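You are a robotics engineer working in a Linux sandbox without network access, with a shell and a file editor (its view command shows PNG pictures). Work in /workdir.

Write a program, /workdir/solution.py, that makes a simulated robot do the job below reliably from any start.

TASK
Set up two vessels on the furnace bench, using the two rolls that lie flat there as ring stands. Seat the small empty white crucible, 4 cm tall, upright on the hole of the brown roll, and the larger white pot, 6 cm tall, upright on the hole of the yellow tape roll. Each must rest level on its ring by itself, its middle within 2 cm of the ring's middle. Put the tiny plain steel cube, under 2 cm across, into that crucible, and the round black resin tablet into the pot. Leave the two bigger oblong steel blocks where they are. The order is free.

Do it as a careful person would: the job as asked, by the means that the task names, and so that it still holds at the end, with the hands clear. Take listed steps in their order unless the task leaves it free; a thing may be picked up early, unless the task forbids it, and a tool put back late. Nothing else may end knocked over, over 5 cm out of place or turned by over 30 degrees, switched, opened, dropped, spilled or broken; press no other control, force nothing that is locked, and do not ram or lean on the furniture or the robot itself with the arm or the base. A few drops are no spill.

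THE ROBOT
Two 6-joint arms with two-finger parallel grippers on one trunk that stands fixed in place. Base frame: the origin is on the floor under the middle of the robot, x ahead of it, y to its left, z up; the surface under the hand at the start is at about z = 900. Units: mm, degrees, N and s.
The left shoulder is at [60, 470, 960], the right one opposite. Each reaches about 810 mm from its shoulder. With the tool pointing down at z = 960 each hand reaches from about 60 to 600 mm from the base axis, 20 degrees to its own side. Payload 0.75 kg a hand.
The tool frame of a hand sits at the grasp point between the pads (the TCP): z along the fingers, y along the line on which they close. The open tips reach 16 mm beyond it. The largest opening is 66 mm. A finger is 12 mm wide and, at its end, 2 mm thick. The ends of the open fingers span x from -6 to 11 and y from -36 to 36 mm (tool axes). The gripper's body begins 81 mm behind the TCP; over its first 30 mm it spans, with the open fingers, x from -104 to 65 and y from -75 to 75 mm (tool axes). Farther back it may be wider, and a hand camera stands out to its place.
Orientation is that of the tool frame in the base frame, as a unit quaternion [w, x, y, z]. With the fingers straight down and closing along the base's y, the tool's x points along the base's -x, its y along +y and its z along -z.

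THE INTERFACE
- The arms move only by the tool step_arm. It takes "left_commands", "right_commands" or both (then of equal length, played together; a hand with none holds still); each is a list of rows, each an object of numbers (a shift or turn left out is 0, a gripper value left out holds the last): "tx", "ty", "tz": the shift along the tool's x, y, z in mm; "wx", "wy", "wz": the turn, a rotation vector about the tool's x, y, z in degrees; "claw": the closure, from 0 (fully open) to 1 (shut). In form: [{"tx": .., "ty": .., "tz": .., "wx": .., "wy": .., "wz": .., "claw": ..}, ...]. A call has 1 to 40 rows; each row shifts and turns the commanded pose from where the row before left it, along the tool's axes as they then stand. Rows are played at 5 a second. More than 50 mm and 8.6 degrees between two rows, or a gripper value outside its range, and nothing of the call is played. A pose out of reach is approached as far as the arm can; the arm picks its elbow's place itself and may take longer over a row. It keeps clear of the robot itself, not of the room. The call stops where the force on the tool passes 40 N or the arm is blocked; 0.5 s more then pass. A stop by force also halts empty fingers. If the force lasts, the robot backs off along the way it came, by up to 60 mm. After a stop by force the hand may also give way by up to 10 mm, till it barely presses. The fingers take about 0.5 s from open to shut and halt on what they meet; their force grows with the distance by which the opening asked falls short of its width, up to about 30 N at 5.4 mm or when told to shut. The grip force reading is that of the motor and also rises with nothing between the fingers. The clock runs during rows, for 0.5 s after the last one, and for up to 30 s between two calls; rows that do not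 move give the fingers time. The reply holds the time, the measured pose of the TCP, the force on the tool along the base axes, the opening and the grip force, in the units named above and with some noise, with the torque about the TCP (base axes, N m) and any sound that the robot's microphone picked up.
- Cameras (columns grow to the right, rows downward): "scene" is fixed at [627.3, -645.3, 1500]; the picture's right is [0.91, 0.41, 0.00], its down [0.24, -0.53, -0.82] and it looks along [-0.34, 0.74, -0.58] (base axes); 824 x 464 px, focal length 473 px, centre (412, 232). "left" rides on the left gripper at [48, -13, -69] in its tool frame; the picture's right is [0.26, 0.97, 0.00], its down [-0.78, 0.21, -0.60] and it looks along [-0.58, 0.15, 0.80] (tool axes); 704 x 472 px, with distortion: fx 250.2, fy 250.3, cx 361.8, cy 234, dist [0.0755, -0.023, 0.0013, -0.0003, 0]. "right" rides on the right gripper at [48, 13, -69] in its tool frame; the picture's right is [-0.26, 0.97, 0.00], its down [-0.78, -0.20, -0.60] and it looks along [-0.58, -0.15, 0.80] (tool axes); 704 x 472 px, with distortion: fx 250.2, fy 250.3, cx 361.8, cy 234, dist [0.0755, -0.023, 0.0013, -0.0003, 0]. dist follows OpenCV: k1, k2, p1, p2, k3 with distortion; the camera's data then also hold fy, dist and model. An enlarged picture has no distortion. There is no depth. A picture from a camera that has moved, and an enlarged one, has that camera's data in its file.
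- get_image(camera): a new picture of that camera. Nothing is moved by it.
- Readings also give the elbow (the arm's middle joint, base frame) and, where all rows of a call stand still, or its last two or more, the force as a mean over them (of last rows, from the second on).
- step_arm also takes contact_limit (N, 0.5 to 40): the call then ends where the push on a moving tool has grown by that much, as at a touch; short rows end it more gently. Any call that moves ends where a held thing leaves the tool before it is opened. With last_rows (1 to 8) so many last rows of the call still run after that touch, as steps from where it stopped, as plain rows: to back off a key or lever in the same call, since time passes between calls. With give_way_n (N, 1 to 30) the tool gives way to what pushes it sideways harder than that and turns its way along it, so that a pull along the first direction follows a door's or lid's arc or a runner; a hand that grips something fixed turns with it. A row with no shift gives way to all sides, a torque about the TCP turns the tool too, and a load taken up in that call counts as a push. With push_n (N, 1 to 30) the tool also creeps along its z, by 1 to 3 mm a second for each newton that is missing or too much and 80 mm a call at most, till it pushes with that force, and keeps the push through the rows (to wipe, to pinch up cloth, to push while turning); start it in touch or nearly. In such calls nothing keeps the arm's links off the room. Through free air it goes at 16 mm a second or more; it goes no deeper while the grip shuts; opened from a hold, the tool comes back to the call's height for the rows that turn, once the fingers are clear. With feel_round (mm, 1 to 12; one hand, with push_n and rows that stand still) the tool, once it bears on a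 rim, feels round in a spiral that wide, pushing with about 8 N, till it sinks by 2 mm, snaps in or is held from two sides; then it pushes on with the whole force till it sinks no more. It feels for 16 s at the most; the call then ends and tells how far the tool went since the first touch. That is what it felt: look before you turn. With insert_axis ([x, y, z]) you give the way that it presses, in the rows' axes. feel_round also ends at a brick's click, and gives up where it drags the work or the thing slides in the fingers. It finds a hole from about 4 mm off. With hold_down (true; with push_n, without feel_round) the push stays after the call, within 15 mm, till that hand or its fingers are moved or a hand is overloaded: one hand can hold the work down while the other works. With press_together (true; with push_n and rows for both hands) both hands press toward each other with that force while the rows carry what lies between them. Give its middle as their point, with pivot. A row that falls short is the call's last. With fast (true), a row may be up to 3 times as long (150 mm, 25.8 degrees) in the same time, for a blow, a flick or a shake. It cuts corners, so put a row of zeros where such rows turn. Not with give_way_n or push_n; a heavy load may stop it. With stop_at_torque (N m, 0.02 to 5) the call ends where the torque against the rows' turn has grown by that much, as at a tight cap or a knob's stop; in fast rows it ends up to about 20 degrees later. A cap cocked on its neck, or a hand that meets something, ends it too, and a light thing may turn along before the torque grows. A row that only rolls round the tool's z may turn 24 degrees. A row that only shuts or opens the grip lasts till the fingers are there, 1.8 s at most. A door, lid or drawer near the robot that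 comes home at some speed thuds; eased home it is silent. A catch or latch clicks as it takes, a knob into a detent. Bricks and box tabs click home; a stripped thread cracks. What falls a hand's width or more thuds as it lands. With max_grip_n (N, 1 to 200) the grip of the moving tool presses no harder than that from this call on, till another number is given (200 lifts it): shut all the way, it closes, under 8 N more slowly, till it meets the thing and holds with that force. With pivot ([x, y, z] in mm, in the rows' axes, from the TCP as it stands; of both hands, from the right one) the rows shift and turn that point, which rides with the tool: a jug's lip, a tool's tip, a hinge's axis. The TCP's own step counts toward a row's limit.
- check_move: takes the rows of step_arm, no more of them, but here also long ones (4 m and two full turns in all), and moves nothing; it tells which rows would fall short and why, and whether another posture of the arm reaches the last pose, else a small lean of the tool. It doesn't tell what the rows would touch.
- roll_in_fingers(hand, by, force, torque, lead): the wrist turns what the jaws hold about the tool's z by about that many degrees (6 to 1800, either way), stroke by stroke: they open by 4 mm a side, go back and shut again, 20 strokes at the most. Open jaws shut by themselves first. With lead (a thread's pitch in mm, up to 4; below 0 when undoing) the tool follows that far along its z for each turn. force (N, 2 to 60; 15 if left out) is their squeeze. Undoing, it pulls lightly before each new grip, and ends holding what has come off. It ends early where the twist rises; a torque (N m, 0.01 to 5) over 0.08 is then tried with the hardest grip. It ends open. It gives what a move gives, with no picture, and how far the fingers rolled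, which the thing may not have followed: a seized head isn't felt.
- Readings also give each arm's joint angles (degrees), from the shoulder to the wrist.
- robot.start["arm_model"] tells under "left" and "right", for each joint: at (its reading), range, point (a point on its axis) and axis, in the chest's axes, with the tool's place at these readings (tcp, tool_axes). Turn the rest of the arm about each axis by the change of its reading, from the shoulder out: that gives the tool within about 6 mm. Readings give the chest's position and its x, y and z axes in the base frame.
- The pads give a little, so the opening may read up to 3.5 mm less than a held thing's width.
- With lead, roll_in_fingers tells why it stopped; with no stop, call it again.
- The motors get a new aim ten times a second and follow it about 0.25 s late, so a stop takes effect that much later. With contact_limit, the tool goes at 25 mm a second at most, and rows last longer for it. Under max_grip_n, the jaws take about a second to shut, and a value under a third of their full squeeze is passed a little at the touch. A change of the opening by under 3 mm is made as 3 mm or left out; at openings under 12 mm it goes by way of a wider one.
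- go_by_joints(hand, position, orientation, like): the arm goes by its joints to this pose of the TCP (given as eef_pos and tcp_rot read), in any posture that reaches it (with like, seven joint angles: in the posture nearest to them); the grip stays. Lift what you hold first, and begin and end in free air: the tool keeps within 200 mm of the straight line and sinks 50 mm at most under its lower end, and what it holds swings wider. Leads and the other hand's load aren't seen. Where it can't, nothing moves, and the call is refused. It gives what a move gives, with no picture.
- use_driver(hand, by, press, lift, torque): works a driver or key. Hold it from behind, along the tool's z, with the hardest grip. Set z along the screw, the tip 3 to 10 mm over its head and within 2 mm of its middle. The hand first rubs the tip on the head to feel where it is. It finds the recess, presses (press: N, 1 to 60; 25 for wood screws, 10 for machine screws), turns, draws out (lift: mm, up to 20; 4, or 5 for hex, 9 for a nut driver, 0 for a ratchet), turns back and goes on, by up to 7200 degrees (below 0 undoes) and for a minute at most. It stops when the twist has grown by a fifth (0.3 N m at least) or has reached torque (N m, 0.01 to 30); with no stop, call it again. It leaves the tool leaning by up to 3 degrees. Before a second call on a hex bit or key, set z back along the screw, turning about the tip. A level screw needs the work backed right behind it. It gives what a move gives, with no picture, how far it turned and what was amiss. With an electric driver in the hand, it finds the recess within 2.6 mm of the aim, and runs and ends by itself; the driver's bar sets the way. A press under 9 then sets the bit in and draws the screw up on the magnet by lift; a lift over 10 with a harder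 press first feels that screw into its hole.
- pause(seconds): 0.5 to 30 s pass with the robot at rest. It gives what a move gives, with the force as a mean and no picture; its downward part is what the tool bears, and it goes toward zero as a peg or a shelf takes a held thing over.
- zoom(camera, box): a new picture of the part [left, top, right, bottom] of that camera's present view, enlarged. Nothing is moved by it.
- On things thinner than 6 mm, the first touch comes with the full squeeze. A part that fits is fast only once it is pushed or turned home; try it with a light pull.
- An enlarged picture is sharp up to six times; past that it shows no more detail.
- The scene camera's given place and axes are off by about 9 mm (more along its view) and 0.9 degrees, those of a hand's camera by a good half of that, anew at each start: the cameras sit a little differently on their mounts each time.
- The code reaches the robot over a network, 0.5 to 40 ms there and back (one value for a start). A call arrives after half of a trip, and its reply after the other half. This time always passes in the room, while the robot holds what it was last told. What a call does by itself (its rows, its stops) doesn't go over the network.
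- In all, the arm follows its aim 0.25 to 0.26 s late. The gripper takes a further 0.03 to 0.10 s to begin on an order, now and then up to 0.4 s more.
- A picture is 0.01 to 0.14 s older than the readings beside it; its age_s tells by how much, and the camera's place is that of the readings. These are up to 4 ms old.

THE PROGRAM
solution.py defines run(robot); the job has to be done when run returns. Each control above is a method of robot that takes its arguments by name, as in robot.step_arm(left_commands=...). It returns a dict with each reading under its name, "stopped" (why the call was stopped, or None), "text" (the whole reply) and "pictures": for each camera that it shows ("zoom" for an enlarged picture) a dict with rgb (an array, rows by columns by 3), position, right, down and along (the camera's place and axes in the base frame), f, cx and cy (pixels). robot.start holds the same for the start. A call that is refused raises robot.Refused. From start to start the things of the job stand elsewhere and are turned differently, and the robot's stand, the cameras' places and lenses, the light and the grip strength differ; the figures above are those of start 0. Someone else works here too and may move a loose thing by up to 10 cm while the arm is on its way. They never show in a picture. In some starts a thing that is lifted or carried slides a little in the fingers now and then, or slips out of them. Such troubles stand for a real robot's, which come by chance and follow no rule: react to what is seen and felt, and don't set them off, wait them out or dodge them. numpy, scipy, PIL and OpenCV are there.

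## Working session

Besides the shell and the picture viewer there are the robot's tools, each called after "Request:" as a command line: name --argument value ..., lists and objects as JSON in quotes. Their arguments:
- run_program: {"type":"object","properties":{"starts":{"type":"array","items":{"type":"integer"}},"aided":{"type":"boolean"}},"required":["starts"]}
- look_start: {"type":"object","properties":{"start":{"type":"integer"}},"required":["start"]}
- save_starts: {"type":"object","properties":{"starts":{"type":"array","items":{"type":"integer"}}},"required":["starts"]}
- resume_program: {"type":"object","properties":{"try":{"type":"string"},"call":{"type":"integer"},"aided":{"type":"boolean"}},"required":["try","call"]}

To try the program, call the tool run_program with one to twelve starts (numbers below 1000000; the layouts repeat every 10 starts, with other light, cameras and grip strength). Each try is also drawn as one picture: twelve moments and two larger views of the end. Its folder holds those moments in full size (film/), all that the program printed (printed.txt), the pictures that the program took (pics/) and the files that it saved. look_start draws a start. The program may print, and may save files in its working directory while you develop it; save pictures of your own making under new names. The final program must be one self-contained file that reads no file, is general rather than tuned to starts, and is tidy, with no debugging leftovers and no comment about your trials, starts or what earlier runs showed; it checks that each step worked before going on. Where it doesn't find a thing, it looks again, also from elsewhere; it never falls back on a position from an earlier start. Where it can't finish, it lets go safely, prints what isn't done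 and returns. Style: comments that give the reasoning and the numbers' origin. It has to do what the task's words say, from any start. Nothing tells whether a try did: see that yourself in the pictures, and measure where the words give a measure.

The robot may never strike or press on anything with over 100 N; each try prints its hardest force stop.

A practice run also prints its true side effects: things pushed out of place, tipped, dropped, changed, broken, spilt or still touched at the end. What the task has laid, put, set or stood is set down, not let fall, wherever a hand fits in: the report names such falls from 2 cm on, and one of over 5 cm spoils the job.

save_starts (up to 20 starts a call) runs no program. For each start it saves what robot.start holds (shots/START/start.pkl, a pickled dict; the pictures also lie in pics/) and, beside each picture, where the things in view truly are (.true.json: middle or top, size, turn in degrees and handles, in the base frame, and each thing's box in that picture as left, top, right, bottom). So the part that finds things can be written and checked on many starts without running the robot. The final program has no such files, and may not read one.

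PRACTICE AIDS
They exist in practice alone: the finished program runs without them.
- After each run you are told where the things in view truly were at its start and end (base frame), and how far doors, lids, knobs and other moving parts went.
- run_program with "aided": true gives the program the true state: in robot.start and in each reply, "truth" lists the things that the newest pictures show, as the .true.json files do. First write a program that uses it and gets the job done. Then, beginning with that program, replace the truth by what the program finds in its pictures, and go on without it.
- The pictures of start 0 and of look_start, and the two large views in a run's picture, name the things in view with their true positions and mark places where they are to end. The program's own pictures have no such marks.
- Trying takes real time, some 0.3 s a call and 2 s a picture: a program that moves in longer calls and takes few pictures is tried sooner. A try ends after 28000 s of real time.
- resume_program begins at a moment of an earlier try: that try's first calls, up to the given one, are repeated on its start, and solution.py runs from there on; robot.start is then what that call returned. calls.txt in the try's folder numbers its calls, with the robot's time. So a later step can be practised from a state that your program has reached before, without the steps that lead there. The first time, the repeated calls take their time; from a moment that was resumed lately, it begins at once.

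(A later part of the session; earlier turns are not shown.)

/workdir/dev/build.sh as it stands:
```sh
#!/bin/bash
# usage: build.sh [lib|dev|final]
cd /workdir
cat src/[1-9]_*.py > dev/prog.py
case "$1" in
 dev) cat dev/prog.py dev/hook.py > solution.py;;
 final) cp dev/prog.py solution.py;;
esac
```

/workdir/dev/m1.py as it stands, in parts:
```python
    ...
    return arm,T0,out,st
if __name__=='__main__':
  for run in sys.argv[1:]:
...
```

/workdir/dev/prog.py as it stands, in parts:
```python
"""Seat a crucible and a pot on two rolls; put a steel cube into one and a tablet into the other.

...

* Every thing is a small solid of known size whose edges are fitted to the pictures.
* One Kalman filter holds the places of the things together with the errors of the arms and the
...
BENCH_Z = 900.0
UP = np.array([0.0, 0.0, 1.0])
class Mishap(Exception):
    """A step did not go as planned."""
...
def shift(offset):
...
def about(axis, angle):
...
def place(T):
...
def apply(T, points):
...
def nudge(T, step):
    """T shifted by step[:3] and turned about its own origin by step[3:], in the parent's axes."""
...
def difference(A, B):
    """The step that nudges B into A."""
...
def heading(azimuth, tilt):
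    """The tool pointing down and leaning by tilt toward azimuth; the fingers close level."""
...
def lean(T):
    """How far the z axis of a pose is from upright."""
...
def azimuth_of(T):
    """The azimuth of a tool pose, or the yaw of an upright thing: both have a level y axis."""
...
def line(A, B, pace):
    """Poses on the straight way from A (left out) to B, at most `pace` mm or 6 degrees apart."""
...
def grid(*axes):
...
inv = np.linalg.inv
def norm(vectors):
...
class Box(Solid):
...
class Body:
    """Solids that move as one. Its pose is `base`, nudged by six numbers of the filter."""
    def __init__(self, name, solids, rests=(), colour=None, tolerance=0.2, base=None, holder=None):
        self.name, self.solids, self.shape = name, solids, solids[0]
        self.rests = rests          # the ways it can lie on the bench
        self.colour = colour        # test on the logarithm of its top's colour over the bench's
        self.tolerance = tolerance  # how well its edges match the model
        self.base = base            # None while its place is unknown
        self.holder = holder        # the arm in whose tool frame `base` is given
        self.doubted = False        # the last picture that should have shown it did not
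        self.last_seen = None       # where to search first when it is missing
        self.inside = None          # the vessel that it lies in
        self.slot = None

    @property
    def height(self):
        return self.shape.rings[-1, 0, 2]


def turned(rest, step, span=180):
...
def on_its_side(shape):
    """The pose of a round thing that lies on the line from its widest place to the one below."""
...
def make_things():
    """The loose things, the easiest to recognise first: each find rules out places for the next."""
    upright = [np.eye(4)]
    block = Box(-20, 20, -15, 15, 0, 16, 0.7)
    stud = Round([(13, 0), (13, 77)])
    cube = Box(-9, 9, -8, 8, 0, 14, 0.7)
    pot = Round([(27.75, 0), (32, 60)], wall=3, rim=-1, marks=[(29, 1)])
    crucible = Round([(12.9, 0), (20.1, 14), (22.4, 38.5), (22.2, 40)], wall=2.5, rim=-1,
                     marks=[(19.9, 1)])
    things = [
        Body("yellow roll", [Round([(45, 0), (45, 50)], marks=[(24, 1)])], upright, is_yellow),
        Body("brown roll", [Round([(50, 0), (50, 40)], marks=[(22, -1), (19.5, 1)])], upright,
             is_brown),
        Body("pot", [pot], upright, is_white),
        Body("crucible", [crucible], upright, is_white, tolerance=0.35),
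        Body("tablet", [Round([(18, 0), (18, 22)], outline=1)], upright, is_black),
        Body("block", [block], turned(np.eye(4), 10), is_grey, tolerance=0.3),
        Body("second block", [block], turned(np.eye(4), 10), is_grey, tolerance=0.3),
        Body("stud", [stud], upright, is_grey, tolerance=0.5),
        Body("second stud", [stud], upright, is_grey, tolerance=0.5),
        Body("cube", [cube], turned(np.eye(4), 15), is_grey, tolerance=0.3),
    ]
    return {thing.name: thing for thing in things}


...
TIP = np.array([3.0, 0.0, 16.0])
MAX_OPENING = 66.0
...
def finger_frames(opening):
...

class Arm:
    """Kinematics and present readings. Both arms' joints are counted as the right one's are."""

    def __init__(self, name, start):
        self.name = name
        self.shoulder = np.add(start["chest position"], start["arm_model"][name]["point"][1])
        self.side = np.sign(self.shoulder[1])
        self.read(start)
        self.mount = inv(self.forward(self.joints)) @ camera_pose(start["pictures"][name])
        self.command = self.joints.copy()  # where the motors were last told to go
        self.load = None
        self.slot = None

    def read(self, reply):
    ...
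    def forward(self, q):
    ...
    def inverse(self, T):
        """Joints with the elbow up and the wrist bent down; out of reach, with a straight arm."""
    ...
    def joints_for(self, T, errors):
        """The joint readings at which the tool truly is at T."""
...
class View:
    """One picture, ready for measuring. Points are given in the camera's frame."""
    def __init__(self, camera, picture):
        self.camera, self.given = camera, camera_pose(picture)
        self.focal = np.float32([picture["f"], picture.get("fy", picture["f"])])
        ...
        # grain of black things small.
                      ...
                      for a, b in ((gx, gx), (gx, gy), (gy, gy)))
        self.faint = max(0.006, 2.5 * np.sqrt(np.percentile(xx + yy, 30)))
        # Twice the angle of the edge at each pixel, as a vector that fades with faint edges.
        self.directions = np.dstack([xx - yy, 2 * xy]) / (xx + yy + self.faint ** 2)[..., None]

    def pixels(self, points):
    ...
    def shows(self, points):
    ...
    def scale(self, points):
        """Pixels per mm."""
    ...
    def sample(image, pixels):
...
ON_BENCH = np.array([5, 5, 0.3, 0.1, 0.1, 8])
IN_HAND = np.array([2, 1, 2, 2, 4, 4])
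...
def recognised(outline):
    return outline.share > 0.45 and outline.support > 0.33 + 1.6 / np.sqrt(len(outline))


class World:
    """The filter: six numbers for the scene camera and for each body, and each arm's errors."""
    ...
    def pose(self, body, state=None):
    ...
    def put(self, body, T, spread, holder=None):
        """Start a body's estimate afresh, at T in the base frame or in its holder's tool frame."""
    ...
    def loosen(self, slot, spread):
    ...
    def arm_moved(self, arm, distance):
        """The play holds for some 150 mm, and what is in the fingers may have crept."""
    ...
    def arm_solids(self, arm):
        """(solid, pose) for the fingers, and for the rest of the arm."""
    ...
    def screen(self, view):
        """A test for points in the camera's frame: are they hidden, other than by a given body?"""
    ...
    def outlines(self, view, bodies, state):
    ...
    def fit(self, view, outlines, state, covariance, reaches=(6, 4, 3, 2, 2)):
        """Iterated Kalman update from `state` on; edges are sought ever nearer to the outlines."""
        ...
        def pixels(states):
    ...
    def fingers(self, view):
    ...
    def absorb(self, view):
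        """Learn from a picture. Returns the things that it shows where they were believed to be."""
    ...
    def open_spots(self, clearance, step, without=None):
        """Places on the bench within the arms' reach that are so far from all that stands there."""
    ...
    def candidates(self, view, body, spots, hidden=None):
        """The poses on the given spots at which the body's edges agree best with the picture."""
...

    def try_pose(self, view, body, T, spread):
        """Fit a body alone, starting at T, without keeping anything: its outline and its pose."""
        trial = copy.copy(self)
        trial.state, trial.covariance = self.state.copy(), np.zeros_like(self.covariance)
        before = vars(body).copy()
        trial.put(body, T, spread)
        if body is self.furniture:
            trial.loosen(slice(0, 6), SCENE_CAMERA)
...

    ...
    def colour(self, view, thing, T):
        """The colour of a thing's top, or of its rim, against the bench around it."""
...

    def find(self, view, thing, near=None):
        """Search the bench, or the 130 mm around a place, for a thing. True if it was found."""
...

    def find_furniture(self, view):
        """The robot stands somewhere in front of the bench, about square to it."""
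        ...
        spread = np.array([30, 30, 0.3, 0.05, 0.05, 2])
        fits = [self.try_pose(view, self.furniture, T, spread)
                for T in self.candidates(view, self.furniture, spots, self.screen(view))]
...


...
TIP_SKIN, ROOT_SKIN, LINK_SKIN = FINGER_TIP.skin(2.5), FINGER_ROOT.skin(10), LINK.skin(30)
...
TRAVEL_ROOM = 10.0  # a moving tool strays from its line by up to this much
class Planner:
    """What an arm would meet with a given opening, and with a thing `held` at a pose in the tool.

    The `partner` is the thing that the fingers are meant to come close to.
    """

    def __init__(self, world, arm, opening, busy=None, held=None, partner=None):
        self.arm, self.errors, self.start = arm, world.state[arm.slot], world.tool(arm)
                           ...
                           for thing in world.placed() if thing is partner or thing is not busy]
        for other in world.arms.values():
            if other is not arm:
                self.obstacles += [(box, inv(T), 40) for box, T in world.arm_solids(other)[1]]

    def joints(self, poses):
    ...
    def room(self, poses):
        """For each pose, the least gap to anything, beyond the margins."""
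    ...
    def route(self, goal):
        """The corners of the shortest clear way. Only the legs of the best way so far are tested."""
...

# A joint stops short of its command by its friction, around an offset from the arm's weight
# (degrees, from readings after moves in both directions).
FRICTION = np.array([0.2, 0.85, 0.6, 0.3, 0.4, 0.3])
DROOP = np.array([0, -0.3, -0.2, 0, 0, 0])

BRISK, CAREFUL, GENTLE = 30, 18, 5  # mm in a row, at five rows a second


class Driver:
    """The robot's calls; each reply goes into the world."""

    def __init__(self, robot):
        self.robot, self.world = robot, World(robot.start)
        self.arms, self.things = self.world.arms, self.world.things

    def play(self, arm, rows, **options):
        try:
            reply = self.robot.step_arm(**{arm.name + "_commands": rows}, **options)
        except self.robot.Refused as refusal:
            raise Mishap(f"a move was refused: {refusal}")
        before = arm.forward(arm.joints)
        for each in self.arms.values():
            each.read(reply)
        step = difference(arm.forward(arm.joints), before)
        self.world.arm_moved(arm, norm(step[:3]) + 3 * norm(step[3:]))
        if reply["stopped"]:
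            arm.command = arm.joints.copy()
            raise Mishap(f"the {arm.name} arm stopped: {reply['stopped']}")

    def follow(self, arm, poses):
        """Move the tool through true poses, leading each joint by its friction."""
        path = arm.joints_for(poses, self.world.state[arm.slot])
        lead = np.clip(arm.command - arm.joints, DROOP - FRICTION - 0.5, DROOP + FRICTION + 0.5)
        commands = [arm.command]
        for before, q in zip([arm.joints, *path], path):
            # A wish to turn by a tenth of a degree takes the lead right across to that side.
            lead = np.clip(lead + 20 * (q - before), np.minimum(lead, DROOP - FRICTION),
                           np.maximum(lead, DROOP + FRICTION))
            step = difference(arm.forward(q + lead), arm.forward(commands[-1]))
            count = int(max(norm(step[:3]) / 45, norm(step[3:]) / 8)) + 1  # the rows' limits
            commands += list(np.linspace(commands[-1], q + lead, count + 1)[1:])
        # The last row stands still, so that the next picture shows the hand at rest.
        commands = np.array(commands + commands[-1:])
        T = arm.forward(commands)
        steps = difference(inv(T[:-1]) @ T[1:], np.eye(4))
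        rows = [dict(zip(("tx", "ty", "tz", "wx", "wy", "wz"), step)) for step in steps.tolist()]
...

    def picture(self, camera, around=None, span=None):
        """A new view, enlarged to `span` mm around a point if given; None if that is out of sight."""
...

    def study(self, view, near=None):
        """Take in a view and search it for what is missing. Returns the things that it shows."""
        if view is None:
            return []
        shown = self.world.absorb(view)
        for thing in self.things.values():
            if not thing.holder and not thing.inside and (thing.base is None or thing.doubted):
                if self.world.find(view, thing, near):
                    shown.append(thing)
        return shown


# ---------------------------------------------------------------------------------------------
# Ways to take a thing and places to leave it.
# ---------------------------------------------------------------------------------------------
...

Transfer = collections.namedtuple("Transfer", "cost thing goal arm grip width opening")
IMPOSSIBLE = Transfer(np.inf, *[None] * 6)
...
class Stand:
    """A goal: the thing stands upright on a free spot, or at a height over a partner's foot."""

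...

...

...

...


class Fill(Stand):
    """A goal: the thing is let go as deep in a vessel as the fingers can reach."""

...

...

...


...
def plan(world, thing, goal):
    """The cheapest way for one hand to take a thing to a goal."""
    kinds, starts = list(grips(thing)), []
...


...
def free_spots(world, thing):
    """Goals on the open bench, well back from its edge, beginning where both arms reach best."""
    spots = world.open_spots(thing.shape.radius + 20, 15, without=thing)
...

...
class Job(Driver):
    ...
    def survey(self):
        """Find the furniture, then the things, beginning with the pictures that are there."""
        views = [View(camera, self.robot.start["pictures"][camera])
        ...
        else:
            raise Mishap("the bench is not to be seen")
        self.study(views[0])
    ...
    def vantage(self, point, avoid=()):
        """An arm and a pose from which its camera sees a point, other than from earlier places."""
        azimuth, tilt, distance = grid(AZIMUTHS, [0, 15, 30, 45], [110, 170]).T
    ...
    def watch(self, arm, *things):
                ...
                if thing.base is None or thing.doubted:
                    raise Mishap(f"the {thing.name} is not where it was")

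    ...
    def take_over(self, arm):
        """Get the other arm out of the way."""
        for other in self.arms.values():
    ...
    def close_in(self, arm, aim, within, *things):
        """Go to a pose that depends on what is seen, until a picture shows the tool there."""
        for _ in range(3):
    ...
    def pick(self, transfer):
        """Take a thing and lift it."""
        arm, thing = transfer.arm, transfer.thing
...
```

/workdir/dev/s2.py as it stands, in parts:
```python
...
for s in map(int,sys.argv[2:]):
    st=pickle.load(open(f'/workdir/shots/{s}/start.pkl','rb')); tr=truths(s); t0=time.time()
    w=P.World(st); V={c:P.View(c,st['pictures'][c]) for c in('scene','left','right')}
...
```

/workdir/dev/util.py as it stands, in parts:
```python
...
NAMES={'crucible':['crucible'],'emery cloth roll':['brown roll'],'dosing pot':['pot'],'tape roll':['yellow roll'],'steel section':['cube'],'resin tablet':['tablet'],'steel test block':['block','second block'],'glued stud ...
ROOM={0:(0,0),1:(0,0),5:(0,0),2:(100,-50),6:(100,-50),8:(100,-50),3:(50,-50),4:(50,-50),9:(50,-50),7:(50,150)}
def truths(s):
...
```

View /tmp/m.png

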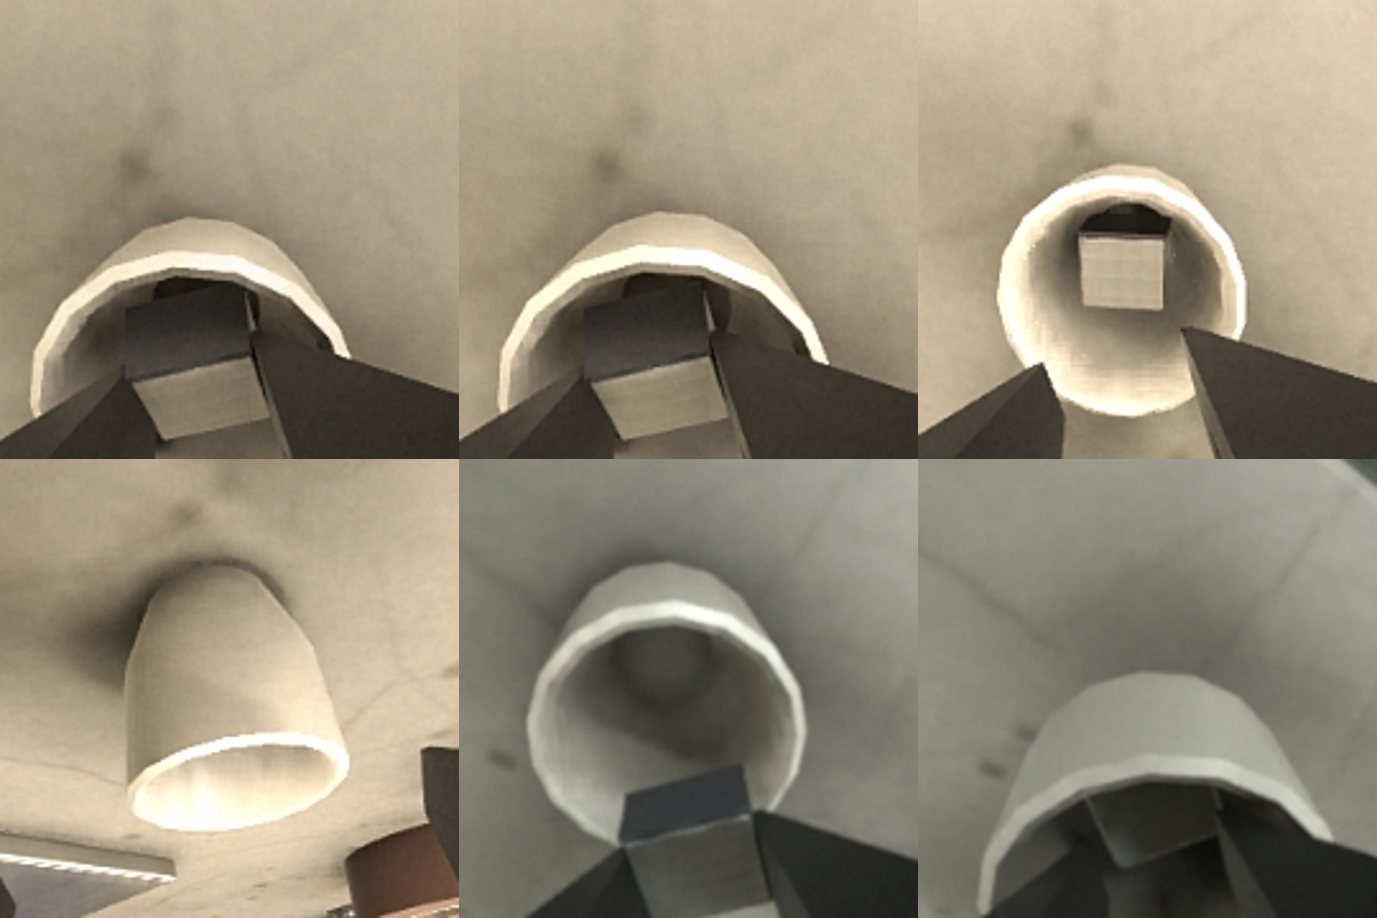

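```bash
cd /workdir && cp -r src src_bak1 && python - <<'EOF'
import re
def sub(f,a,b,n=1):
    s=open(f).read(); assert s.count(a)>=1,(f,a); open(f,'w').write(s.replace(a,b) if n==0 else s.replace(a,b,n))
f='src/2_models.py'
sub(f,'''        self.name, self.solids, self.shape = name, solids, solids[0]
        self.rests = rests          # the ways it can lie on the bench
''','''        self.name, self.solids = name, solids
        self.variants = [solids]    # a box is modelled upright, once for each way round
        self.rests = list(rests)    # the ways it can lie on the bench
''')
sub(f,'''        self.inside = None          # the vessel that it lies in
        self.slot = None

    @property
    def height(self):
        return self.shape.rings[-1, 0, 2]
''','''        self.vessel = None          # the vessel that it may have got into
        self.inside = False         # it was seen in there
        self.slot = None

    @property
    def shape(self):
        return self.solids[0]

    @property
    def height(self):
        return self.shape.rings[-1, 0, 2]

    @property
    def missing(self):
        return not self.holder and not self.inside and (self.base is None or self.doubted)
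''')
sub(f,'''    cube = Box(-9, 9, -8, 8, 0, 14, 0.7)
''','''    cubes = [[Box(-x / 2, x / 2, -y / 2, y / 2, 0, z, 0.7)]
             for z, y, x in itertools.permutations((14, 16, 18))]
''')
sub(f,'''        Body("cube", [cube], turned(np.eye(4), 15), is_grey, tolerance=0.3),
    ]
''','''        Body("cube", cubes[0], turned(np.eye(4), 15), is_grey, tolerance=0.3),
    ]
    things[-1].variants = cubes
''')
sub(f,'''class Arm:
    """Kinematics''','''# A joint stops short of its command by its friction, around an offset from the arm's weight
# (degrees, from readings after moves in both directions). Both are adapted after each move.
FRICTION = np.array([0.15, 0.88, 0.47, 0.18, 0.28, 0.15])
DROOP = np.array([0, -0.3, -0.2, 0, 0, 0])


class Arm:
    """Kinematics''')
sub(f,'''        self.load = None
        self.slot = None
''','''        self.friction, self.droop = FRICTION.copy(), DROOP.copy()
        self.load, self.gripped = None, 0.0  # what it holds, and the opening when it took that
        self.slot = None
''')
f='src/3_sight.py'
sub(f,'''        self.faint = max(0.006, 2.5 * np.sqrt(np.percentile(xx + yy, 30)))
''','''        self.strength = np.sqrt(xx + yy)
        self.faint = max(0.006, 2.5 * np.percentile(self.strength, 30))
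''')
sub(f,'''    return outline.share > 0.45 and outline.support > 0.33 + 1.6 / np.sqrt(len(outline))
''','''    # A stud is little more than two upright lines, as the sides of many things are.
    chance = 0.55 if "stud" in outline.body.name else 0.33
    return outline.share > 0.45 and outline.support > chance + 1.6 / np.sqrt(len(outline))
''')
sub(f,'''    def try_pose(self, view, body, T, spread):
        """Fit a body alone, starting at T, without keeping anything: its outline and its pose."""
        trial = copy.copy(self)
        trial.state, trial.covariance = self.state.copy(), np.zeros_like(self.covariance)
        before = vars(body).copy()
        trial.put(body, T, spread)
''','''    def try_pose(self, view, body, solids, T, spread):
        """Fit a body alone, starting at T, without keeping anything: its outline and its pose."""
        trial = copy.copy(self)
        trial.state, trial.covariance = self.state.copy(), np.zeros_like(self.covariance)
        before = vars(body).copy()
        body.solids = solids
        trial.put(body, T, spread)
''')
a=open(f).read(); i=a.index('    def find(self, view, thing, near=None):'); j=a.index('    def find_furniture')
a=a[:i]+'''    def find(self, view, thing, near=None, within=130):
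        """Search the bench, or a part of it, for a thing. True if it was found."""
        spots = self.open_spots(0.5 * thing.shape.radius, 2.5, without=thing)
        if near is not None:
            spots = spots[norm((spots - near)[:, :2]) < within]
        tops = apply(inv(self.camera(view)), spots + thing.height * UP)
        # Under 8 pixels in radius, any speck would fit.
        usable = view.shows(tops) & (view.scale(tops) * thing.shape.radius > 8)
        usable[usable] = ~self.screen(view)(tops[usable], thing)
        fits = []
        for start, solids in itertools.product(self.candidates(view, thing, spots[usable]),
                                               thing.variants):
            spread = ON_BENCH * [1, 1, 1, 1, 1, isinstance(thing.shape, Box) or lean(start) > 45]
            outline, T = self.try_pose(view, thing, solids, start, spread)
            if outline and recognised(outline) and thing.colour(self.colour(view, thing, T)):
                fits.append((outline.support, solids, T, spread))
        if fits:
            _, thing.solids, T, spread = max(fits, key=lambda fit: fit[0])
            # The wide spread ties the new place to the errors of the camera that saw it.
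            self.put(thing, T, spread * [6, 6, 1, 1, 1, 1])
            self.state, self.covariance = self.fit(
                view, self.outlines(view, [thing], self.state), self.state, self.covariance, (3, 2))
        return bool(fits)

    def edges_in(self, view, vessel):
        """How strong the edges inside a vessel are; 0 if the view does not reach to its floor."""
        T = inv(self.camera(view)) @ self.pose(vessel)
        eye, mouth = place(inv(T)), vessel.shape.radii[-1] - vessel.shape.wall
        # Points at the height of a content's top that are seen through the mouth, clear of the rim.
        points = grid(*2 * [np.arange(-mouth, mouth, 0.5)], [22])
        points = points[norm(points[:, :2]) < 0.8 * mouth]
        crossing = points + (eye - points) * (vessel.height - 22) / (eye[2] - 22)
        seen = apply(T, points)
        keep = (norm(crossing[:, :2]) < mouth - 3) & view.shows(seen)
        keep[keep] = ~self.screen(view)(seen[keep], vessel)
        if eye[2] < vessel.height or keep.mean() < 0.45:
            return 0.0
        return np.percentile(view.sample(view.strength, view.pixels(seen[keep])), 95)

'''+a[j:]
a=a.replace("self.try_pose(view, self.furniture, T, spread)","self.try_pose(view, self.furniture, self.furniture.solids, T, spread)")
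open(f,'w').write(a)

f='src/4_motion.py'
sub(f,'''    The `partner` is the thing that the fingers are meant to come close to.
    """

    def __init__(self, world, arm, opening, busy=None, held=None, partner=None):''','''    The `partner` is the thing that the fingers are meant to come close to. The other arm only
    counts if it is among the `bystanders`: it is moved away before the work begins.
    """

    def __init__(self, world, arm, opening, busy=None, held=None, partner=None, bystanders=()):''')
sub(f,'''        for other in world.arms.values():
            if other is not arm:
                self.obstacles += [(box, inv(T), 40) for box, T in world.arm_solids(other)[1]]
''','''        for other in bystanders:
            self.obstacles += [(box, inv(T), 30) for box, T in world.arm_solids(other)[1]]
''')
a=open(f).read(); i=a.index('# A joint stops short of its command'); a=a[:i]+'''BRISK, CAREFUL, GENTLE = 30, 18, 5  # mm in a row, at five rows a second

# Change of log brightness per pixel. The inside of an empty vessel is softly shaded; the edges of
# what lies in it are several times as sharp.
SHARP = 0.045


class Driver:
    """The robot's calls; each reply goes into the world."""

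    def __init__(self, robot):
        self.robot, self.world = robot, World(robot.start)
        self.arms, self.things = self.world.arms, self.world.things

    def play(self, arm, rows, **options):
        try:
            reply = self.robot.step_arm(**{arm.name + "_commands": rows}, **options)
        except self.robot.Refused as refusal:
            raise Mishap(f"a move was refused: {refusal}")
        before = arm.forward(arm.joints)
        for each in self.arms.values():
            each.read(reply)
        step = difference(arm.forward(arm.joints), before)
        self.world.arm_moved(arm, norm(step[:3]) + 3 * norm(step[3:]))
        if reply["stopped"]:
            arm.command = arm.joints + arm.droop
            raise Mishap(f"the {arm.name} arm stopped: {reply['stopped']}")

    def follow(self, arm, poses, touching=False):
        """Move the tool through true poses, leading each joint by its friction."""
        path = arm.joints_for(poses, self.world.state[arm.slot])
        side = np.clip((arm.command - arm.joints - arm.droop) / arm.friction, -1, 1)
        commands = [arm.command]
        for before, q in zip([arm.joints, *path], path):
            # A wish to turn by 0.06 degrees takes the lead right across to that side.
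            side = np.clip(side + (q - before) / 0.03, -1, 1)
            aim = q + arm.droop + side * arm.friction
            step = difference(arm.forward(aim), arm.forward(commands[-1]))
            count = int(max(norm(step[:3]) / 45, norm(step[3:]) / 8)) + 1  # the rows' limits
            commands += list(np.linspace(commands[-1], aim, count + 1)[1:])
        # The last row stands still, so that the next picture shows the hand at rest.
        commands = np.array(commands + commands[-1:])
        T = arm.forward(commands)
        steps = difference(inv(T[:-1]) @ T[1:], np.eye(4))
        rows = [dict(zip(("tx", "ty", "tz", "wx", "wy", "wz"), step)) for step in steps.tolist()]
        for first in range(0, len(rows), 40):
            self.play(arm, rows[first:first + 40])
            arm.command = commands[min(first + 40, len(rows))]
        if not touching:
            # After a long move the miss is mostly a new droop; after a short one, half is chance.
            missed = np.clip(path[-1] - arm.joints, -1.5, 1.5) * (np.abs(side) == 1)
            far = min(norm(place(T[-1]) - place(T[0])) / 100, 1)
            arm.droop += (0.45 + 0.35 * far) * missed
            arm.friction = np.clip(arm.friction + 0.15 * (1 - far) * side * missed,
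                                   0.5 * FRICTION, 1.6 * FRICTION)

    def miss(self, arm, T):
        """How far the tool is from a pose, counting a degree as half a millimetre."""
        step = difference(T, self.world.tool(arm))
        return max(norm(step[:3]), norm(step[3:]) / 2)

    def go(self, arm, T, pace, within=np.inf, touching=False):
        """Go straight to a pose, and correct what the readings then show beyond `within`."""
        for _ in range(4):
            self.follow(arm, line(self.world.tool(arm), T, pace), touching)
            if self.miss(arm, T) < within:
                break

    def held(self, arm):
        """The pose of an arm's load in its tool frame."""
        return inv(self.world.tool(arm)) @ self.world.pose(arm.load) if arm.load else None

    def planner(self, arm, partner=None):
        others = [other for other in self.arms.values() if other is not arm]
        return Planner(self.world, arm, arm.opening, arm.load, self.held(arm), partner, others)

    def travel(self, arm, goal):
        corners = [self.world.tool(arm), *self.planner(arm).route(goal)]
        pace = CAREFUL if arm.load else BRISK
        self.follow(arm, np.concatenate([line(A, B, pace) for A, B in zip(corners, corners[1:])]))

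    def open_to(self, arm, opening, **options):
        self.play(arm, [{"claw": float(np.clip(1 - opening / MAX_OPENING, 0, 1))}, {}], **options)

'''+a[a.index('    def picture(self'):a.index('    def study(self')]+'''    def study(self, view, near=None):
        """Take in a view and search it for what is missing. Returns the things that it shows."""
        if view is None:
            return []
        shown = self.world.absorb(view)
        for thing in self.things.values():
            if not thing.missing:
                continue
            if self.world.find(view, thing, near):
                shown.append(thing)
            elif thing.vessel in shown and self.world.edges_in(view, thing.vessel) > SHARP:
                thing.base, thing.inside = None, True
        return shown
'''
open(f,'w').write(a)
EOF
cat > src/5_job.py <<'EOF'


# ---------------------------------------------------------------------------------------------
# Ways to take a thing and places to leave it.
# ---------------------------------------------------------------------------------------------

# For each thing: how far below its top the fingertips go, and the best tilt of the tool.
# The vessels are held above their centres of mass. The pot's rim is only 2 mm narrower than the
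# open hand, so it is taken aslant and lower down. The contents are held near their tops, so that
# they reach down into the vessels, which the fingers can enter by about 10 mm only.
GRIPS = {"cube": ((6, 8), 0), "tablet": ((6,), 0), "crucible": ((10,), 20), "pot": ((28, 34), 40)}
PINCH_DEPTH = 10  # where the open hand has no room, a vessel is pinched by its wall, this far down
AZIMUTHS, TILTS = np.arange(0, 360, 15), np.arange(-60, 71, 5)
GRIP_FORCE = 15   # N; some fifteen times the weight of a filled vessel
STANDOFF = 45     # the hand stops and looks this far from a thing

# The crucible is as wide as the brown roll's hole 15 mm above its foot. The pot's foot is wider
# than the tape's hole. The floors of both vessels are 6 mm thick.
SINKS = {"crucible": 15, "pot": 0}
FLOOR = 6

Transfer = collections.namedtuple("Transfer", "cost thing goal arm grip skew width opening")
IMPOSSIBLE = Transfer(np.inf, *[None] * 7)


def backed(poses, distance):
    return poses @ shift(-distance * UP)


def raised(poses, height):
    return shift(height * UP) @ poses


def grips(thing):
    """Kinds of grip: a tool pose in the thing's frame, the turns about the thing's axis by which
    it may be varied, the width between the fingers, and a cost."""
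    depths, best_tilt = GRIPS[thing.name]
    shape = thing.shape
    for tilt in TILTS:
        tool = heading(0, tilt) @ shift(-TIP)
        for rank, depth in enumerate(depths):
            # Slanting fingers reach a little past the widest place, so that their pads lie on it.
            T = shift([4 * np.sin(np.radians(tilt)), 0, thing.height - depth]) @ tool
            cost = 0.2 * abs(tilt - best_tilt) + 4 * rank
            if isinstance(shape, Box):
                for quarter in range(4):
                    width = 2 * shape.half[1 - quarter % 2]
                    yield about("z", 90 * quarter) @ T, SKEWS, width, cost
            else:
                width = 2 * np.interp(thing.height - depth, shape.heights, shape.radii)
                yield T, AZIMUTHS, width, cost
        if shape.wall and abs(tilt) <= 40:
            # A slanting finger crosses the wall on a chord; its middle is put on the radius.
            ahead = 0.6 * PINCH_DEPTH * np.tan(np.radians(tilt))
            for side in (-1, 1):
                at = [ahead, side * (shape.radii[-1] - shape.wall), thing.height - PINCH_DEPTH]
                yield shift(at) @ tool, AZIMUTHS, shape.wall + 1, 40 + 0.3 * abs(tilt)


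# A box that is not met squarely turns between the closing fingers.
SKEWS = np.array([0, -12, 12, -24, 24])


class Stand:
    """A goal: the thing stands upright on a free spot, or at a height over a partner's foot."""

    def __init__(self, world, partner=None, height=0, spot=None):
        self.world, self.partner, self.height, self.spot = world, partner, height, spot

    def __str__(self):
        return f"the {self.partner.name}" if self.partner else "a free spot"

    def point(self):
        return place(self.world.pose(self.partner)) + self.height * UP if self.partner else self.spot

    def opening(self, width):
        return min(width + 16, MAX_OPENING)

    def ends(self, thing, helds, width):
        """For each way to hold the thing: tool poses for letting go, and their own costs."""
        T = inv(helds)[:, None]
        return shift(self.point()) @ about("z", AZIMUTHS - azimuth_of(T)) @ T, 0


class Fill(Stand):
    """A goal: the thing is let go as deep in a vessel as the fingers can reach."""

    def __init__(self, world, vessel):
        super().__init__(world, vessel)

    def opening(self, width):
        return width + 2.5

    def ends(self, thing, helds, width):
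        # The part of the fingers that is 8 mm behind their tips is kept on the vessel's axis.
        tilts, heights = np.arange(-20, 41, 10), self.partner.height + np.arange(-14, 12, 0.5)
        poses = shift(np.outer(heights, UP)) @ (heading(0, tilts) @ shift(8 * UP - TIP))[:, None]
        skin = np.concatenate(apply(np.array(finger_frames(self.opening(width))), TIP_SKIN))
        fits = self.partner.shape.distance(apply(poses, skin)).min(-1) > 2.5
        poses = about("z", AZIMUTHS)[:, None] @ poses[np.arange(len(tilts)), fits.argmax(1)]
        poses = poses.reshape(1, -1, 4, 4)
        things = poses @ helds[:, None]
        fall = apply(things, thing.shape.middle[None])[..., 0, 2] - thing.height / 2 - FLOOR
        return shift(self.point()) @ poses, 8 * fall + 0.3 * lean(things)


def end_costs(world, arm, thing, helds, width, goal):
    """For each way to hold a thing, the costs of the tool poses for letting it go at a goal."""
    poses, own = goal.ends(thing, helds, width)
    flat = poses.reshape(-1, 4, 4)
    planner = Planner(world, arm, goal.opening(width), thing, partner=goal.partner)
    cost = planner.cost(flat, backed(flat, 20), backed(flat, STANDOFF))
    cost += Planner(world, arm, width, thing).cost(raised(flat, 38)) / 4
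    return own + cost.reshape(poses.shape[:2])


def plan(world, thing, goal):
    """The cheapest way for one hand to take a thing to a goal."""
    kinds, best = list(grips(thing)), IMPOSSIBLE
    for arm, width in itertools.product(world.arms.values(), {kind[2] for kind in kinds}):
        tools, skews, _, own = map(np.array, zip(*(kind for kind in kinds if kind[2] == width)))
        poses = (world.pose(thing) @ about("z", skews) @ tools[:, None]).reshape(-1, 4, 4)
        own = own[:, None] + np.abs(skews) * isinstance(thing.shape, Box)
        lift = Planner(world, arm, width, thing).cost(raised(poses, 25)) / 4
        stages = [backed(poses, distance) for distance in (0, 8, 16, 28, STANDOFF)]
        # The fingers come 12 mm clear of the thing on each side; where it is tight, 6 mm.
        for opening in {min(width + spare, MAX_OPENING) for spare in (24, 12)}:
            costs = lift + Planner(world, arm, opening, partner=thing).cost(*stages)
            costs = own + costs.reshape(own.shape)
            usable = np.flatnonzero(costs.min(1) < best.cost)
            if len(usable):
                totals = costs[usable].min(1) + end_costs(
                    world, arm, thing, inv(tools[usable]), width, goal).min(1)
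                k = usable[totals.argmin()]
                if totals.min() < best.cost:
                    best = Transfer(totals.min(), thing, goal, arm, tools[k],
                                    skews[k, costs[k].argmin()], width, opening)
    return best


def plan_from(world, moved, point, thing, goal):
    """The same, supposing that something stood upright at another point."""
    base = moved.base
    moved.base = nudge(shift(point), -world.state[moved.slot])
    transfer = plan(world, thing, goal)
    moved.base = base
    return transfer


def free_spots(world, thing):
    """Goals on the open bench, well back from its edge, beginning where both arms reach best."""
    spots = world.open_spots(thing.shape.radius + 20, 15, without=thing)
    spots = spots[apply(inv(world.pose(world.furniture)), spots)[:, 0] > 55]
    reach = np.max([norm(spots - arm.shoulder) for arm in world.arms.values()], 0)
    chosen = []
    for spot in spots[np.argsort(reach)]:
        if len(chosen) < 8 and all(norm(spot - other) > 55 for other in chosen):
            chosen.append(spot)
    return [Stand(world, spot=spot) for spot in chosen]


def seat(world, vessel, roll):
    return Stand(world, roll, roll.height - SINKS[vessel.name])


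def next_transfer(world, thing, goal, vessel, detours):
    """The first move toward a goal: the direct one, or one that brings the vessel to a better
    place first. Of the detours, the given ones compete with the direct move; a free spot is
    taken only if nothing else will do."""
    best = plan(world, thing, goal)
    for detour in detours + free_spots(world, vessel):
        if best.arm and not detour.partner:
            break
        then = plan_from(world, vessel, detour.point(), thing, goal).cost + 25
        if then < best.cost:
            first = plan(world, vessel, detour)
            best = first._replace(cost=then) if first.arm else best
    return best


# ---------------------------------------------------------------------------------------------
# The job.
# ---------------------------------------------------------------------------------------------

PAIRS = (("cube", "crucible", "brown roll"), ("tablet", "pot", "yellow roll"))
CENTRED, LEVEL = 8.0, 3.0  # mm and degrees; a vessel that sits worse is seated again
SLID = np.array([5, 0.5, 5, 2, 12, 2])  # how a thing may have moved between the pads


class Job(Driver):

    # Finding things.

    def survey(self):
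        """Find the furniture, then the things, beginning with the pictures that are there."""
        views = [View(camera, self.robot.start["pictures"][camera])
                 for camera in ("scene", "left", "right")]
        for _ in range(3):
            if self.world.find_furniture(views[0]):
                break
            views[0] = self.picture("scene")
        else:
            raise Mishap("the bench is not to be seen")
        self.study(views[0])
        front = place(self.world.pose(self.world.furniture))[0]
        for y in (-330, 0, 330):
            self.study(self.picture("scene", np.array([front + 150, y, BENCH_Z]), 170))
        for view in views[1:]:
            self.study(view)

    def vantage(self, point, avoid):
        """An arm and a pose from which its camera sees a point, other than from earlier places."""
        azimuth, tilt, distance = grid(AZIMUTHS, [-15, 0, 15, 30, 45], [100, 160]).T
        poses = shift(point) @ heading(azimuth, tilt) @ shift(np.outer(-distance, UP))
        best = (np.inf, None, None)
        for arm in self.arms.values():
            cost = Planner(self.world, arm, arm.opening).cost(poses) + 0.3 * tilt
            for eye in avoid:
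                cost += np.maximum(120 - norm(place(poses @ arm.mount) - eye), 0) / 2
            k = cost.argmin()
            best = min(best, (cost[k], arm, poses[k]), key=lambda option: option[0])
        return best[1:]

    def hunt(self, thing):
        """Look for a missing thing where it was last seen, then all over the bench."""
        front = place(self.world.pose(self.world.furniture))[0]
        points = [np.array([front + x, y, BENCH_Z]) for x in (190, 80)
                  for y in (-330, -110, 110, 330, -520, 520)]
        if thing.missing and thing.last_seen is not None:
            hint = thing.last_seen * [1, 1, 0] + BENCH_Z * UP
            self.study(self.picture("scene", hint, 130))
            points = [hint, hint] + sorted(points, key=lambda point: norm(point - hint))
        if thing.vessel and not thing.vessel.missing:
            points.insert(0, place(self.world.pose(thing.vessel)) + 20 * UP)
        eyes = []
        for point in points:
            arm, T = self.vantage(point, eyes) if thing.missing else (None, None)
            if arm:
                eyes.append(place(T @ arm.mount))
                try:
                    self.take_over(arm)
                    self.travel(arm, T)
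                except Mishap as mishap:
                    print(mishap)
                self.study(self.picture(arm.name))
        return not thing.missing

    def watch(self, arm, thing=None):
        """Look with the hand's camera: its load must be there, and so must the given thing."""
        self.check_load(arm)
        view, here = self.picture(arm.name), place(self.world.tool(arm))
        shown = self.study(view, here)
        if arm.load and arm.load.doubted:
            self.world.loosen(arm.load.slot, SLID)
            self.world.absorb(view)
        if thing and thing not in shown:
            self.study(self.picture("scene", here, 150))
            if thing.missing:
                raise Mishap(f"the {thing.name} is not where it was")
        return view

    # Losing things.

    def lose(self, thing, place_hint):
        """Forget where a thing is. It may have fallen over, or into its vessel."""
        thing.base, thing.holder, thing.inside, thing.last_seen = None, None, False, place_hint
        if len(thing.rests) == 1:
            thing.rests += turned(on_its_side(thing.shape), 15, 360)
        for content, vessel, _ in self.pairs:
            if thing is content:
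                content.vessel = vessel
            elif thing is vessel and content.inside:
                self.lose(content, place_hint)

    def check_load(self, arm):
        thing = arm.load
        if thing and arm.opening < 0.6 * arm.gripped:
            self.lose(thing, place(self.world.pose(thing)))
            arm.load = None
            raise Mishap(f"the {thing.name} has slipped out of the fingers")

    def back_off(self, arm):
        """After a mishap, take the hand away from what it is close to, by the roomiest way."""
        planner, T = self.planner(arm), self.world.tool(arm)
        if planner.room(T[None])[0] < TRAVEL_ROOM:
            ways = [line(T, end, 5) for end in (backed(T, STANDOFF), raised(T, 30))]
            self.follow(arm, max(ways, key=lambda way: planner.room(way).mean()))

    # Handling things.

    def park(self, arm):
        T = shift([220, arm.shoulder[1], BENCH_Z + 220]) @ heading(0, 0)
        if self.miss(arm, T) > 30:
            self.travel(arm, T)

    def take_over(self, arm):
        """Get the other arm out of the way."""
        for other in self.arms.values():
            if other is not arm:
                self.park(other)

    def close_in(self, arm, aim, within, thing):
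        """Go to a pose that depends on what is seen, until a picture shows the tool there."""
        for _ in range(3):
            before = aim()
            self.go(arm, before, GENTLE, within)
            self.watch(arm, thing)
            if norm(place(aim()) - place(before)) > 10:
                raise Mishap("a thing has moved")
            if self.miss(arm, aim()) < 1.2 * within:
                break

    def pick(self, transfer):
        """Take a thing and lift it."""
        arm, thing, world = transfer.arm, transfer.thing, self.world

        def aim(distance=0):
            return backed(world.pose(thing) @ about("z", transfer.skew) @ transfer.grip, distance)

        self.take_over(arm)
        self.open_to(arm, transfer.opening)
        planned, solids = aim(STANDOFF), thing.solids
        self.travel(arm, planned)
        view = self.watch(arm, thing)
        if len(thing.variants) > 1:  # only from near by can a cube's three sides be told apart
            world.find(view, thing, place(world.pose(thing)), 10)
        if thing.solids is not solids or norm(difference(aim(STANDOFF), planned)) > 12:
            raise Mishap(f"from near by, the {thing.name} lies otherwise than was thought")
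        self.close_in(arm, lambda: aim(25), 2.0, thing)
        if self.planner(arm, thing).room(np.array([aim(12), aim()])).min() < -2:
            raise Mishap(f"something is in the way to the {thing.name}")
        self.close_in(arm, aim, 1.5, thing)
        # The fingers centre the thing and turn it square; along their pads it stays where it is.
        held = inv(transfer.grip) @ about("z", 0)
        held[[0, 2], 3] += place(inv(world.tool(arm)) @ aim())[[0, 2]]
        self.open_to(arm, 0, max_grip_n=GRIP_FORCE)
        if not max(transfer.width - 5, 0.7) < arm.opening < transfer.width + 4:  # the pads give
            closed = arm.opening
            self.open_to(arm, transfer.opening)
            raise Mishap(f"the fingers closed to {closed:.0f} mm, not on the {thing.name}")
        world.put(thing, held, IN_HAND, arm)
        arm.load, arm.gripped = thing, arm.opening
        self.go(arm, raised(world.tool(arm), 25), GENTLE)
        self.watch(arm)

    def deliver(self, arm, width, goal):
        """Bring an arm's load to a goal, let it go there and draw back."""
        thing, world = arm.load, self.world

        def aim(height=0):
            return raised(goal.ends(thing, self.held(arm)[None], width)[0][0, k], height)

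        costs = end_costs(world, arm, thing, self.held(arm)[None], width, goal)[0]
        if not np.isfinite(costs.min()):
            raise Mishap(f"this hand cannot bring the {thing.name} to {goal}")
        k = costs.argmin()
        # The way ends with the load 18 mm above the partner's top.
        lowest = apply(aim() @ self.held(arm), thing.shape.rings)[..., 2].min()
        top = place(world.pose(goal.partner))[2] + goal.partner.height if goal.partner else lowest
        rise = 18 + max(top - lowest, 0)
        planned = aim(rise)
        self.travel(arm, planned)
        self.watch(arm, goal.partner)
        if norm(difference(aim(rise), planned)) > 12:
            raise Mishap("a thing has moved")
        self.close_in(arm, lambda: aim(rise - 10), 1.5, goal.partner)
        self.close_in(arm, lambda: aim(6), 1.2, goal.partner)
        if isinstance(goal, Fill):
            self.go(arm, aim(), GENTLE / 2)
            self.check_load(arm)
            self.let_go(arm, arm.opening + 3.5)
            self.lose(thing, goal.point())
            # Shut fingers come out without dragging the vessel along; they also prove it empty.
            self.open_to(arm, 0.5 * width)
        else:
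            # The joints are soft: 2 mm beyond the touch press with about 3 N.
            self.go(arm, aim(-2), GENTLE / 2, touching=True)
            self.watch(arm)
            T = shift(goal.point()) @ about("z", azimuth_of(world.pose(thing)))
            self.let_go(arm, goal.opening(width))
            world.put(thing, T, [3, 3, 2, 3, 3, 0])
        self.go(arm, backed(world.tool(arm), STANDOFF), GENTLE)
        if goal.partner:
            world.loosen(goal.partner.slot, [1.5, 1.5, 0, 0, 0, 0])  # it may have been pushed
        self.watch(arm)

    def let_go(self, arm, opening):
        self.open_to(arm, opening)
        arm.load = None

    def carry_out(self, transfer):
        """Make a transfer. What cannot be brought to its goal is set down on a free spot."""
        arm, thing, goal = transfer.arm, transfer.thing, transfer.goal
        print(f"{arm.name} hand: the {thing.name} to {goal}")
        try:
            self.pick(transfer)
        except Mishap as mishap:
            self.recover(arm, mishap)
        for goal in 3 * [goal] + free_spots(self.world, thing):
            if arm.load and not (goal.partner and goal.partner.missing):
                try:
                    self.deliver(arm, transfer.width, goal)
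                except Mishap as mishap:
                    self.recover(arm, mishap)

    def recover(self, arm, mishap):
        print(mishap)
        for step in (self.watch, self.back_off):
            try:
                step(arm)
            except Mishap as further:
                print(further)

    # The whole.

    def seated(self, vessel, roll):
        if vessel.missing or roll.missing:
            return False
        T = self.world.pose(vessel)
        offset = place(T) - seat(self.world, vessel, roll).point()
        return norm(offset[:2]) < CENTRED and abs(offset[2]) < 6 and lean(T) < LEVEL

    def next_move(self, content, vessel, roll):
        """The next transfer for one vessel; none if it is done or if nothing can be done for it.

        It is best filled on the bench, where a touch does no harm, and seated last.
        """
        if not (self.hunt(vessel) and self.hunt(roll)):
            return IMPOSSIBLE
        goals = [] if self.seated(vessel, roll) else [seat(self.world, vessel, roll)]
        if lean(self.world.pose(vessel)) < 10 and self.hunt(content) and not content.inside:
            return next_transfer(self.world, content, Fill(self.world, vessel), vessel, goals)
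        return next_transfer(self.world, vessel, goals[0], vessel, []) if goals else IMPOSSIBLE

    def inspect(self):
        """With the hands clear, look at both vessels again. Returns what is not done."""
        for arm in self.arms.values():
            try:
                self.park(arm)
            except Mishap as mishap:
                print(mishap)
        for _, vessel, _ in self.pairs:
            if vessel.base is not None:
                self.study(self.picture("scene", place(self.world.pose(vessel)), 90))
        return self.undone()

    def undone(self):
        return ([f"the {content.name} was not seen in the {vessel.name}"
                 for content, vessel, _ in self.pairs if not content.inside]
                + [f"the {vessel.name} does not sit level on the {roll.name}"
                   for _, vessel, roll in self.pairs if not self.seated(vessel, roll)])

    @property
    def pairs(self):
        return [[self.things[name] for name in names] for names in PAIRS]

    def work(self):
        self.survey()
        for _ in range(3):
            for pair in self.pairs:
                for _ in range(8):
                    transfer = self.next_move(*pair)
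                    if not transfer.arm:
                        break
                    self.carry_out(transfer)
            if not self.inspect():
                break


def run(robot):
    job = Job(robot)
    try:
        job.work()
    except Mishap as mishap:
        print(mishap)
    undone = job.undone()
    print("Not done: " + "; ".join(undone) if undone else "Both vessels are seated and filled.")
EOF
cat > dev/p1.py <<'EOF'
from util import *
import prog as P
def world(s,job=None):
    st=pickle.load(open(f'/workdir/shots/{s}/start.pkl','rb')); tr=truths(s)+truths((s+10)%20)
    R=type('R',(),{'start':st}); j=P.Job(R); w=j.world
    w.put(w.furniture,P.shift([250+ROOM[s%10][0],-220+ROOM[s%10][1],900]),np.zeros(6)); seen=set()
    for t in tr:
        k=(t['name'],tuple(np.round(np.array(t.get('centre',[0,0,0]))/20)))
        if k in seen or t['name'] not in NAMES or abs(t['centre'][1])>620: continue
        seen.add(k)
        for n in NAMES[t['name']]:
            if w.things[n].base is None: w.put(w.things[n],P.shift(t['centre'][:2]+[900])@P.about('z',t['yaw']),np.zeros(6)); break
    for a in w.arms.values(): a.joints=a.inverse(P.shift([220,a.shoulder[1],1120])@P.heading(0,0))
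    return j
def show(j,t):
    w=j.world; arm=t.arm; thing=t.thing; T=w.pose(thing)@P.about('z',t.skew)@t.grip; held=P.inv(t.grip); c=P.end_costs(w,arm,thing,held[None],t.width,t.goal)[0]; E=t.goal.ends(thing,held[None],t.width)[0][0,c.argmin()]
    fall=P.apply(E@held,thing.shape.middle[None])[0,2]-thing.height/2-6-t.goal.point()[2]
    f=lambda T:'az %4.0f tilt %3.0f q %s'%(P.azimuth_of(T),np.degrees(np.arctan2((P.about('z',-P.azimuth_of(T))@T)[0,2],-T[2,2])),arm.inverse(T).round(0)[2:])
    print('  ',thing.name,'>',t.goal.partner.name if t.goal.partner else t.goal.spot,arm.name,'c %.0f w %.0f op %.0f'%(t.cost,t.width,t.opening),'skew %d'%t.skew if thing.name=='cube' else '',f(T),'room %.1f'%P.Planner(w,arm,t.opening,partner=thing).room(np.array([P.backed(T,d) for d in(0,8,16,28)])).min(),'->',f(E),'fall %.1f'%fall if isinstance(t.goal,P.Fill) else '',end=' ')
def play(j):
    w=j.world
    for c,v,r in j.pairs:
        for _ in range(5):
            if j.seated(v,r) and c.inside: break
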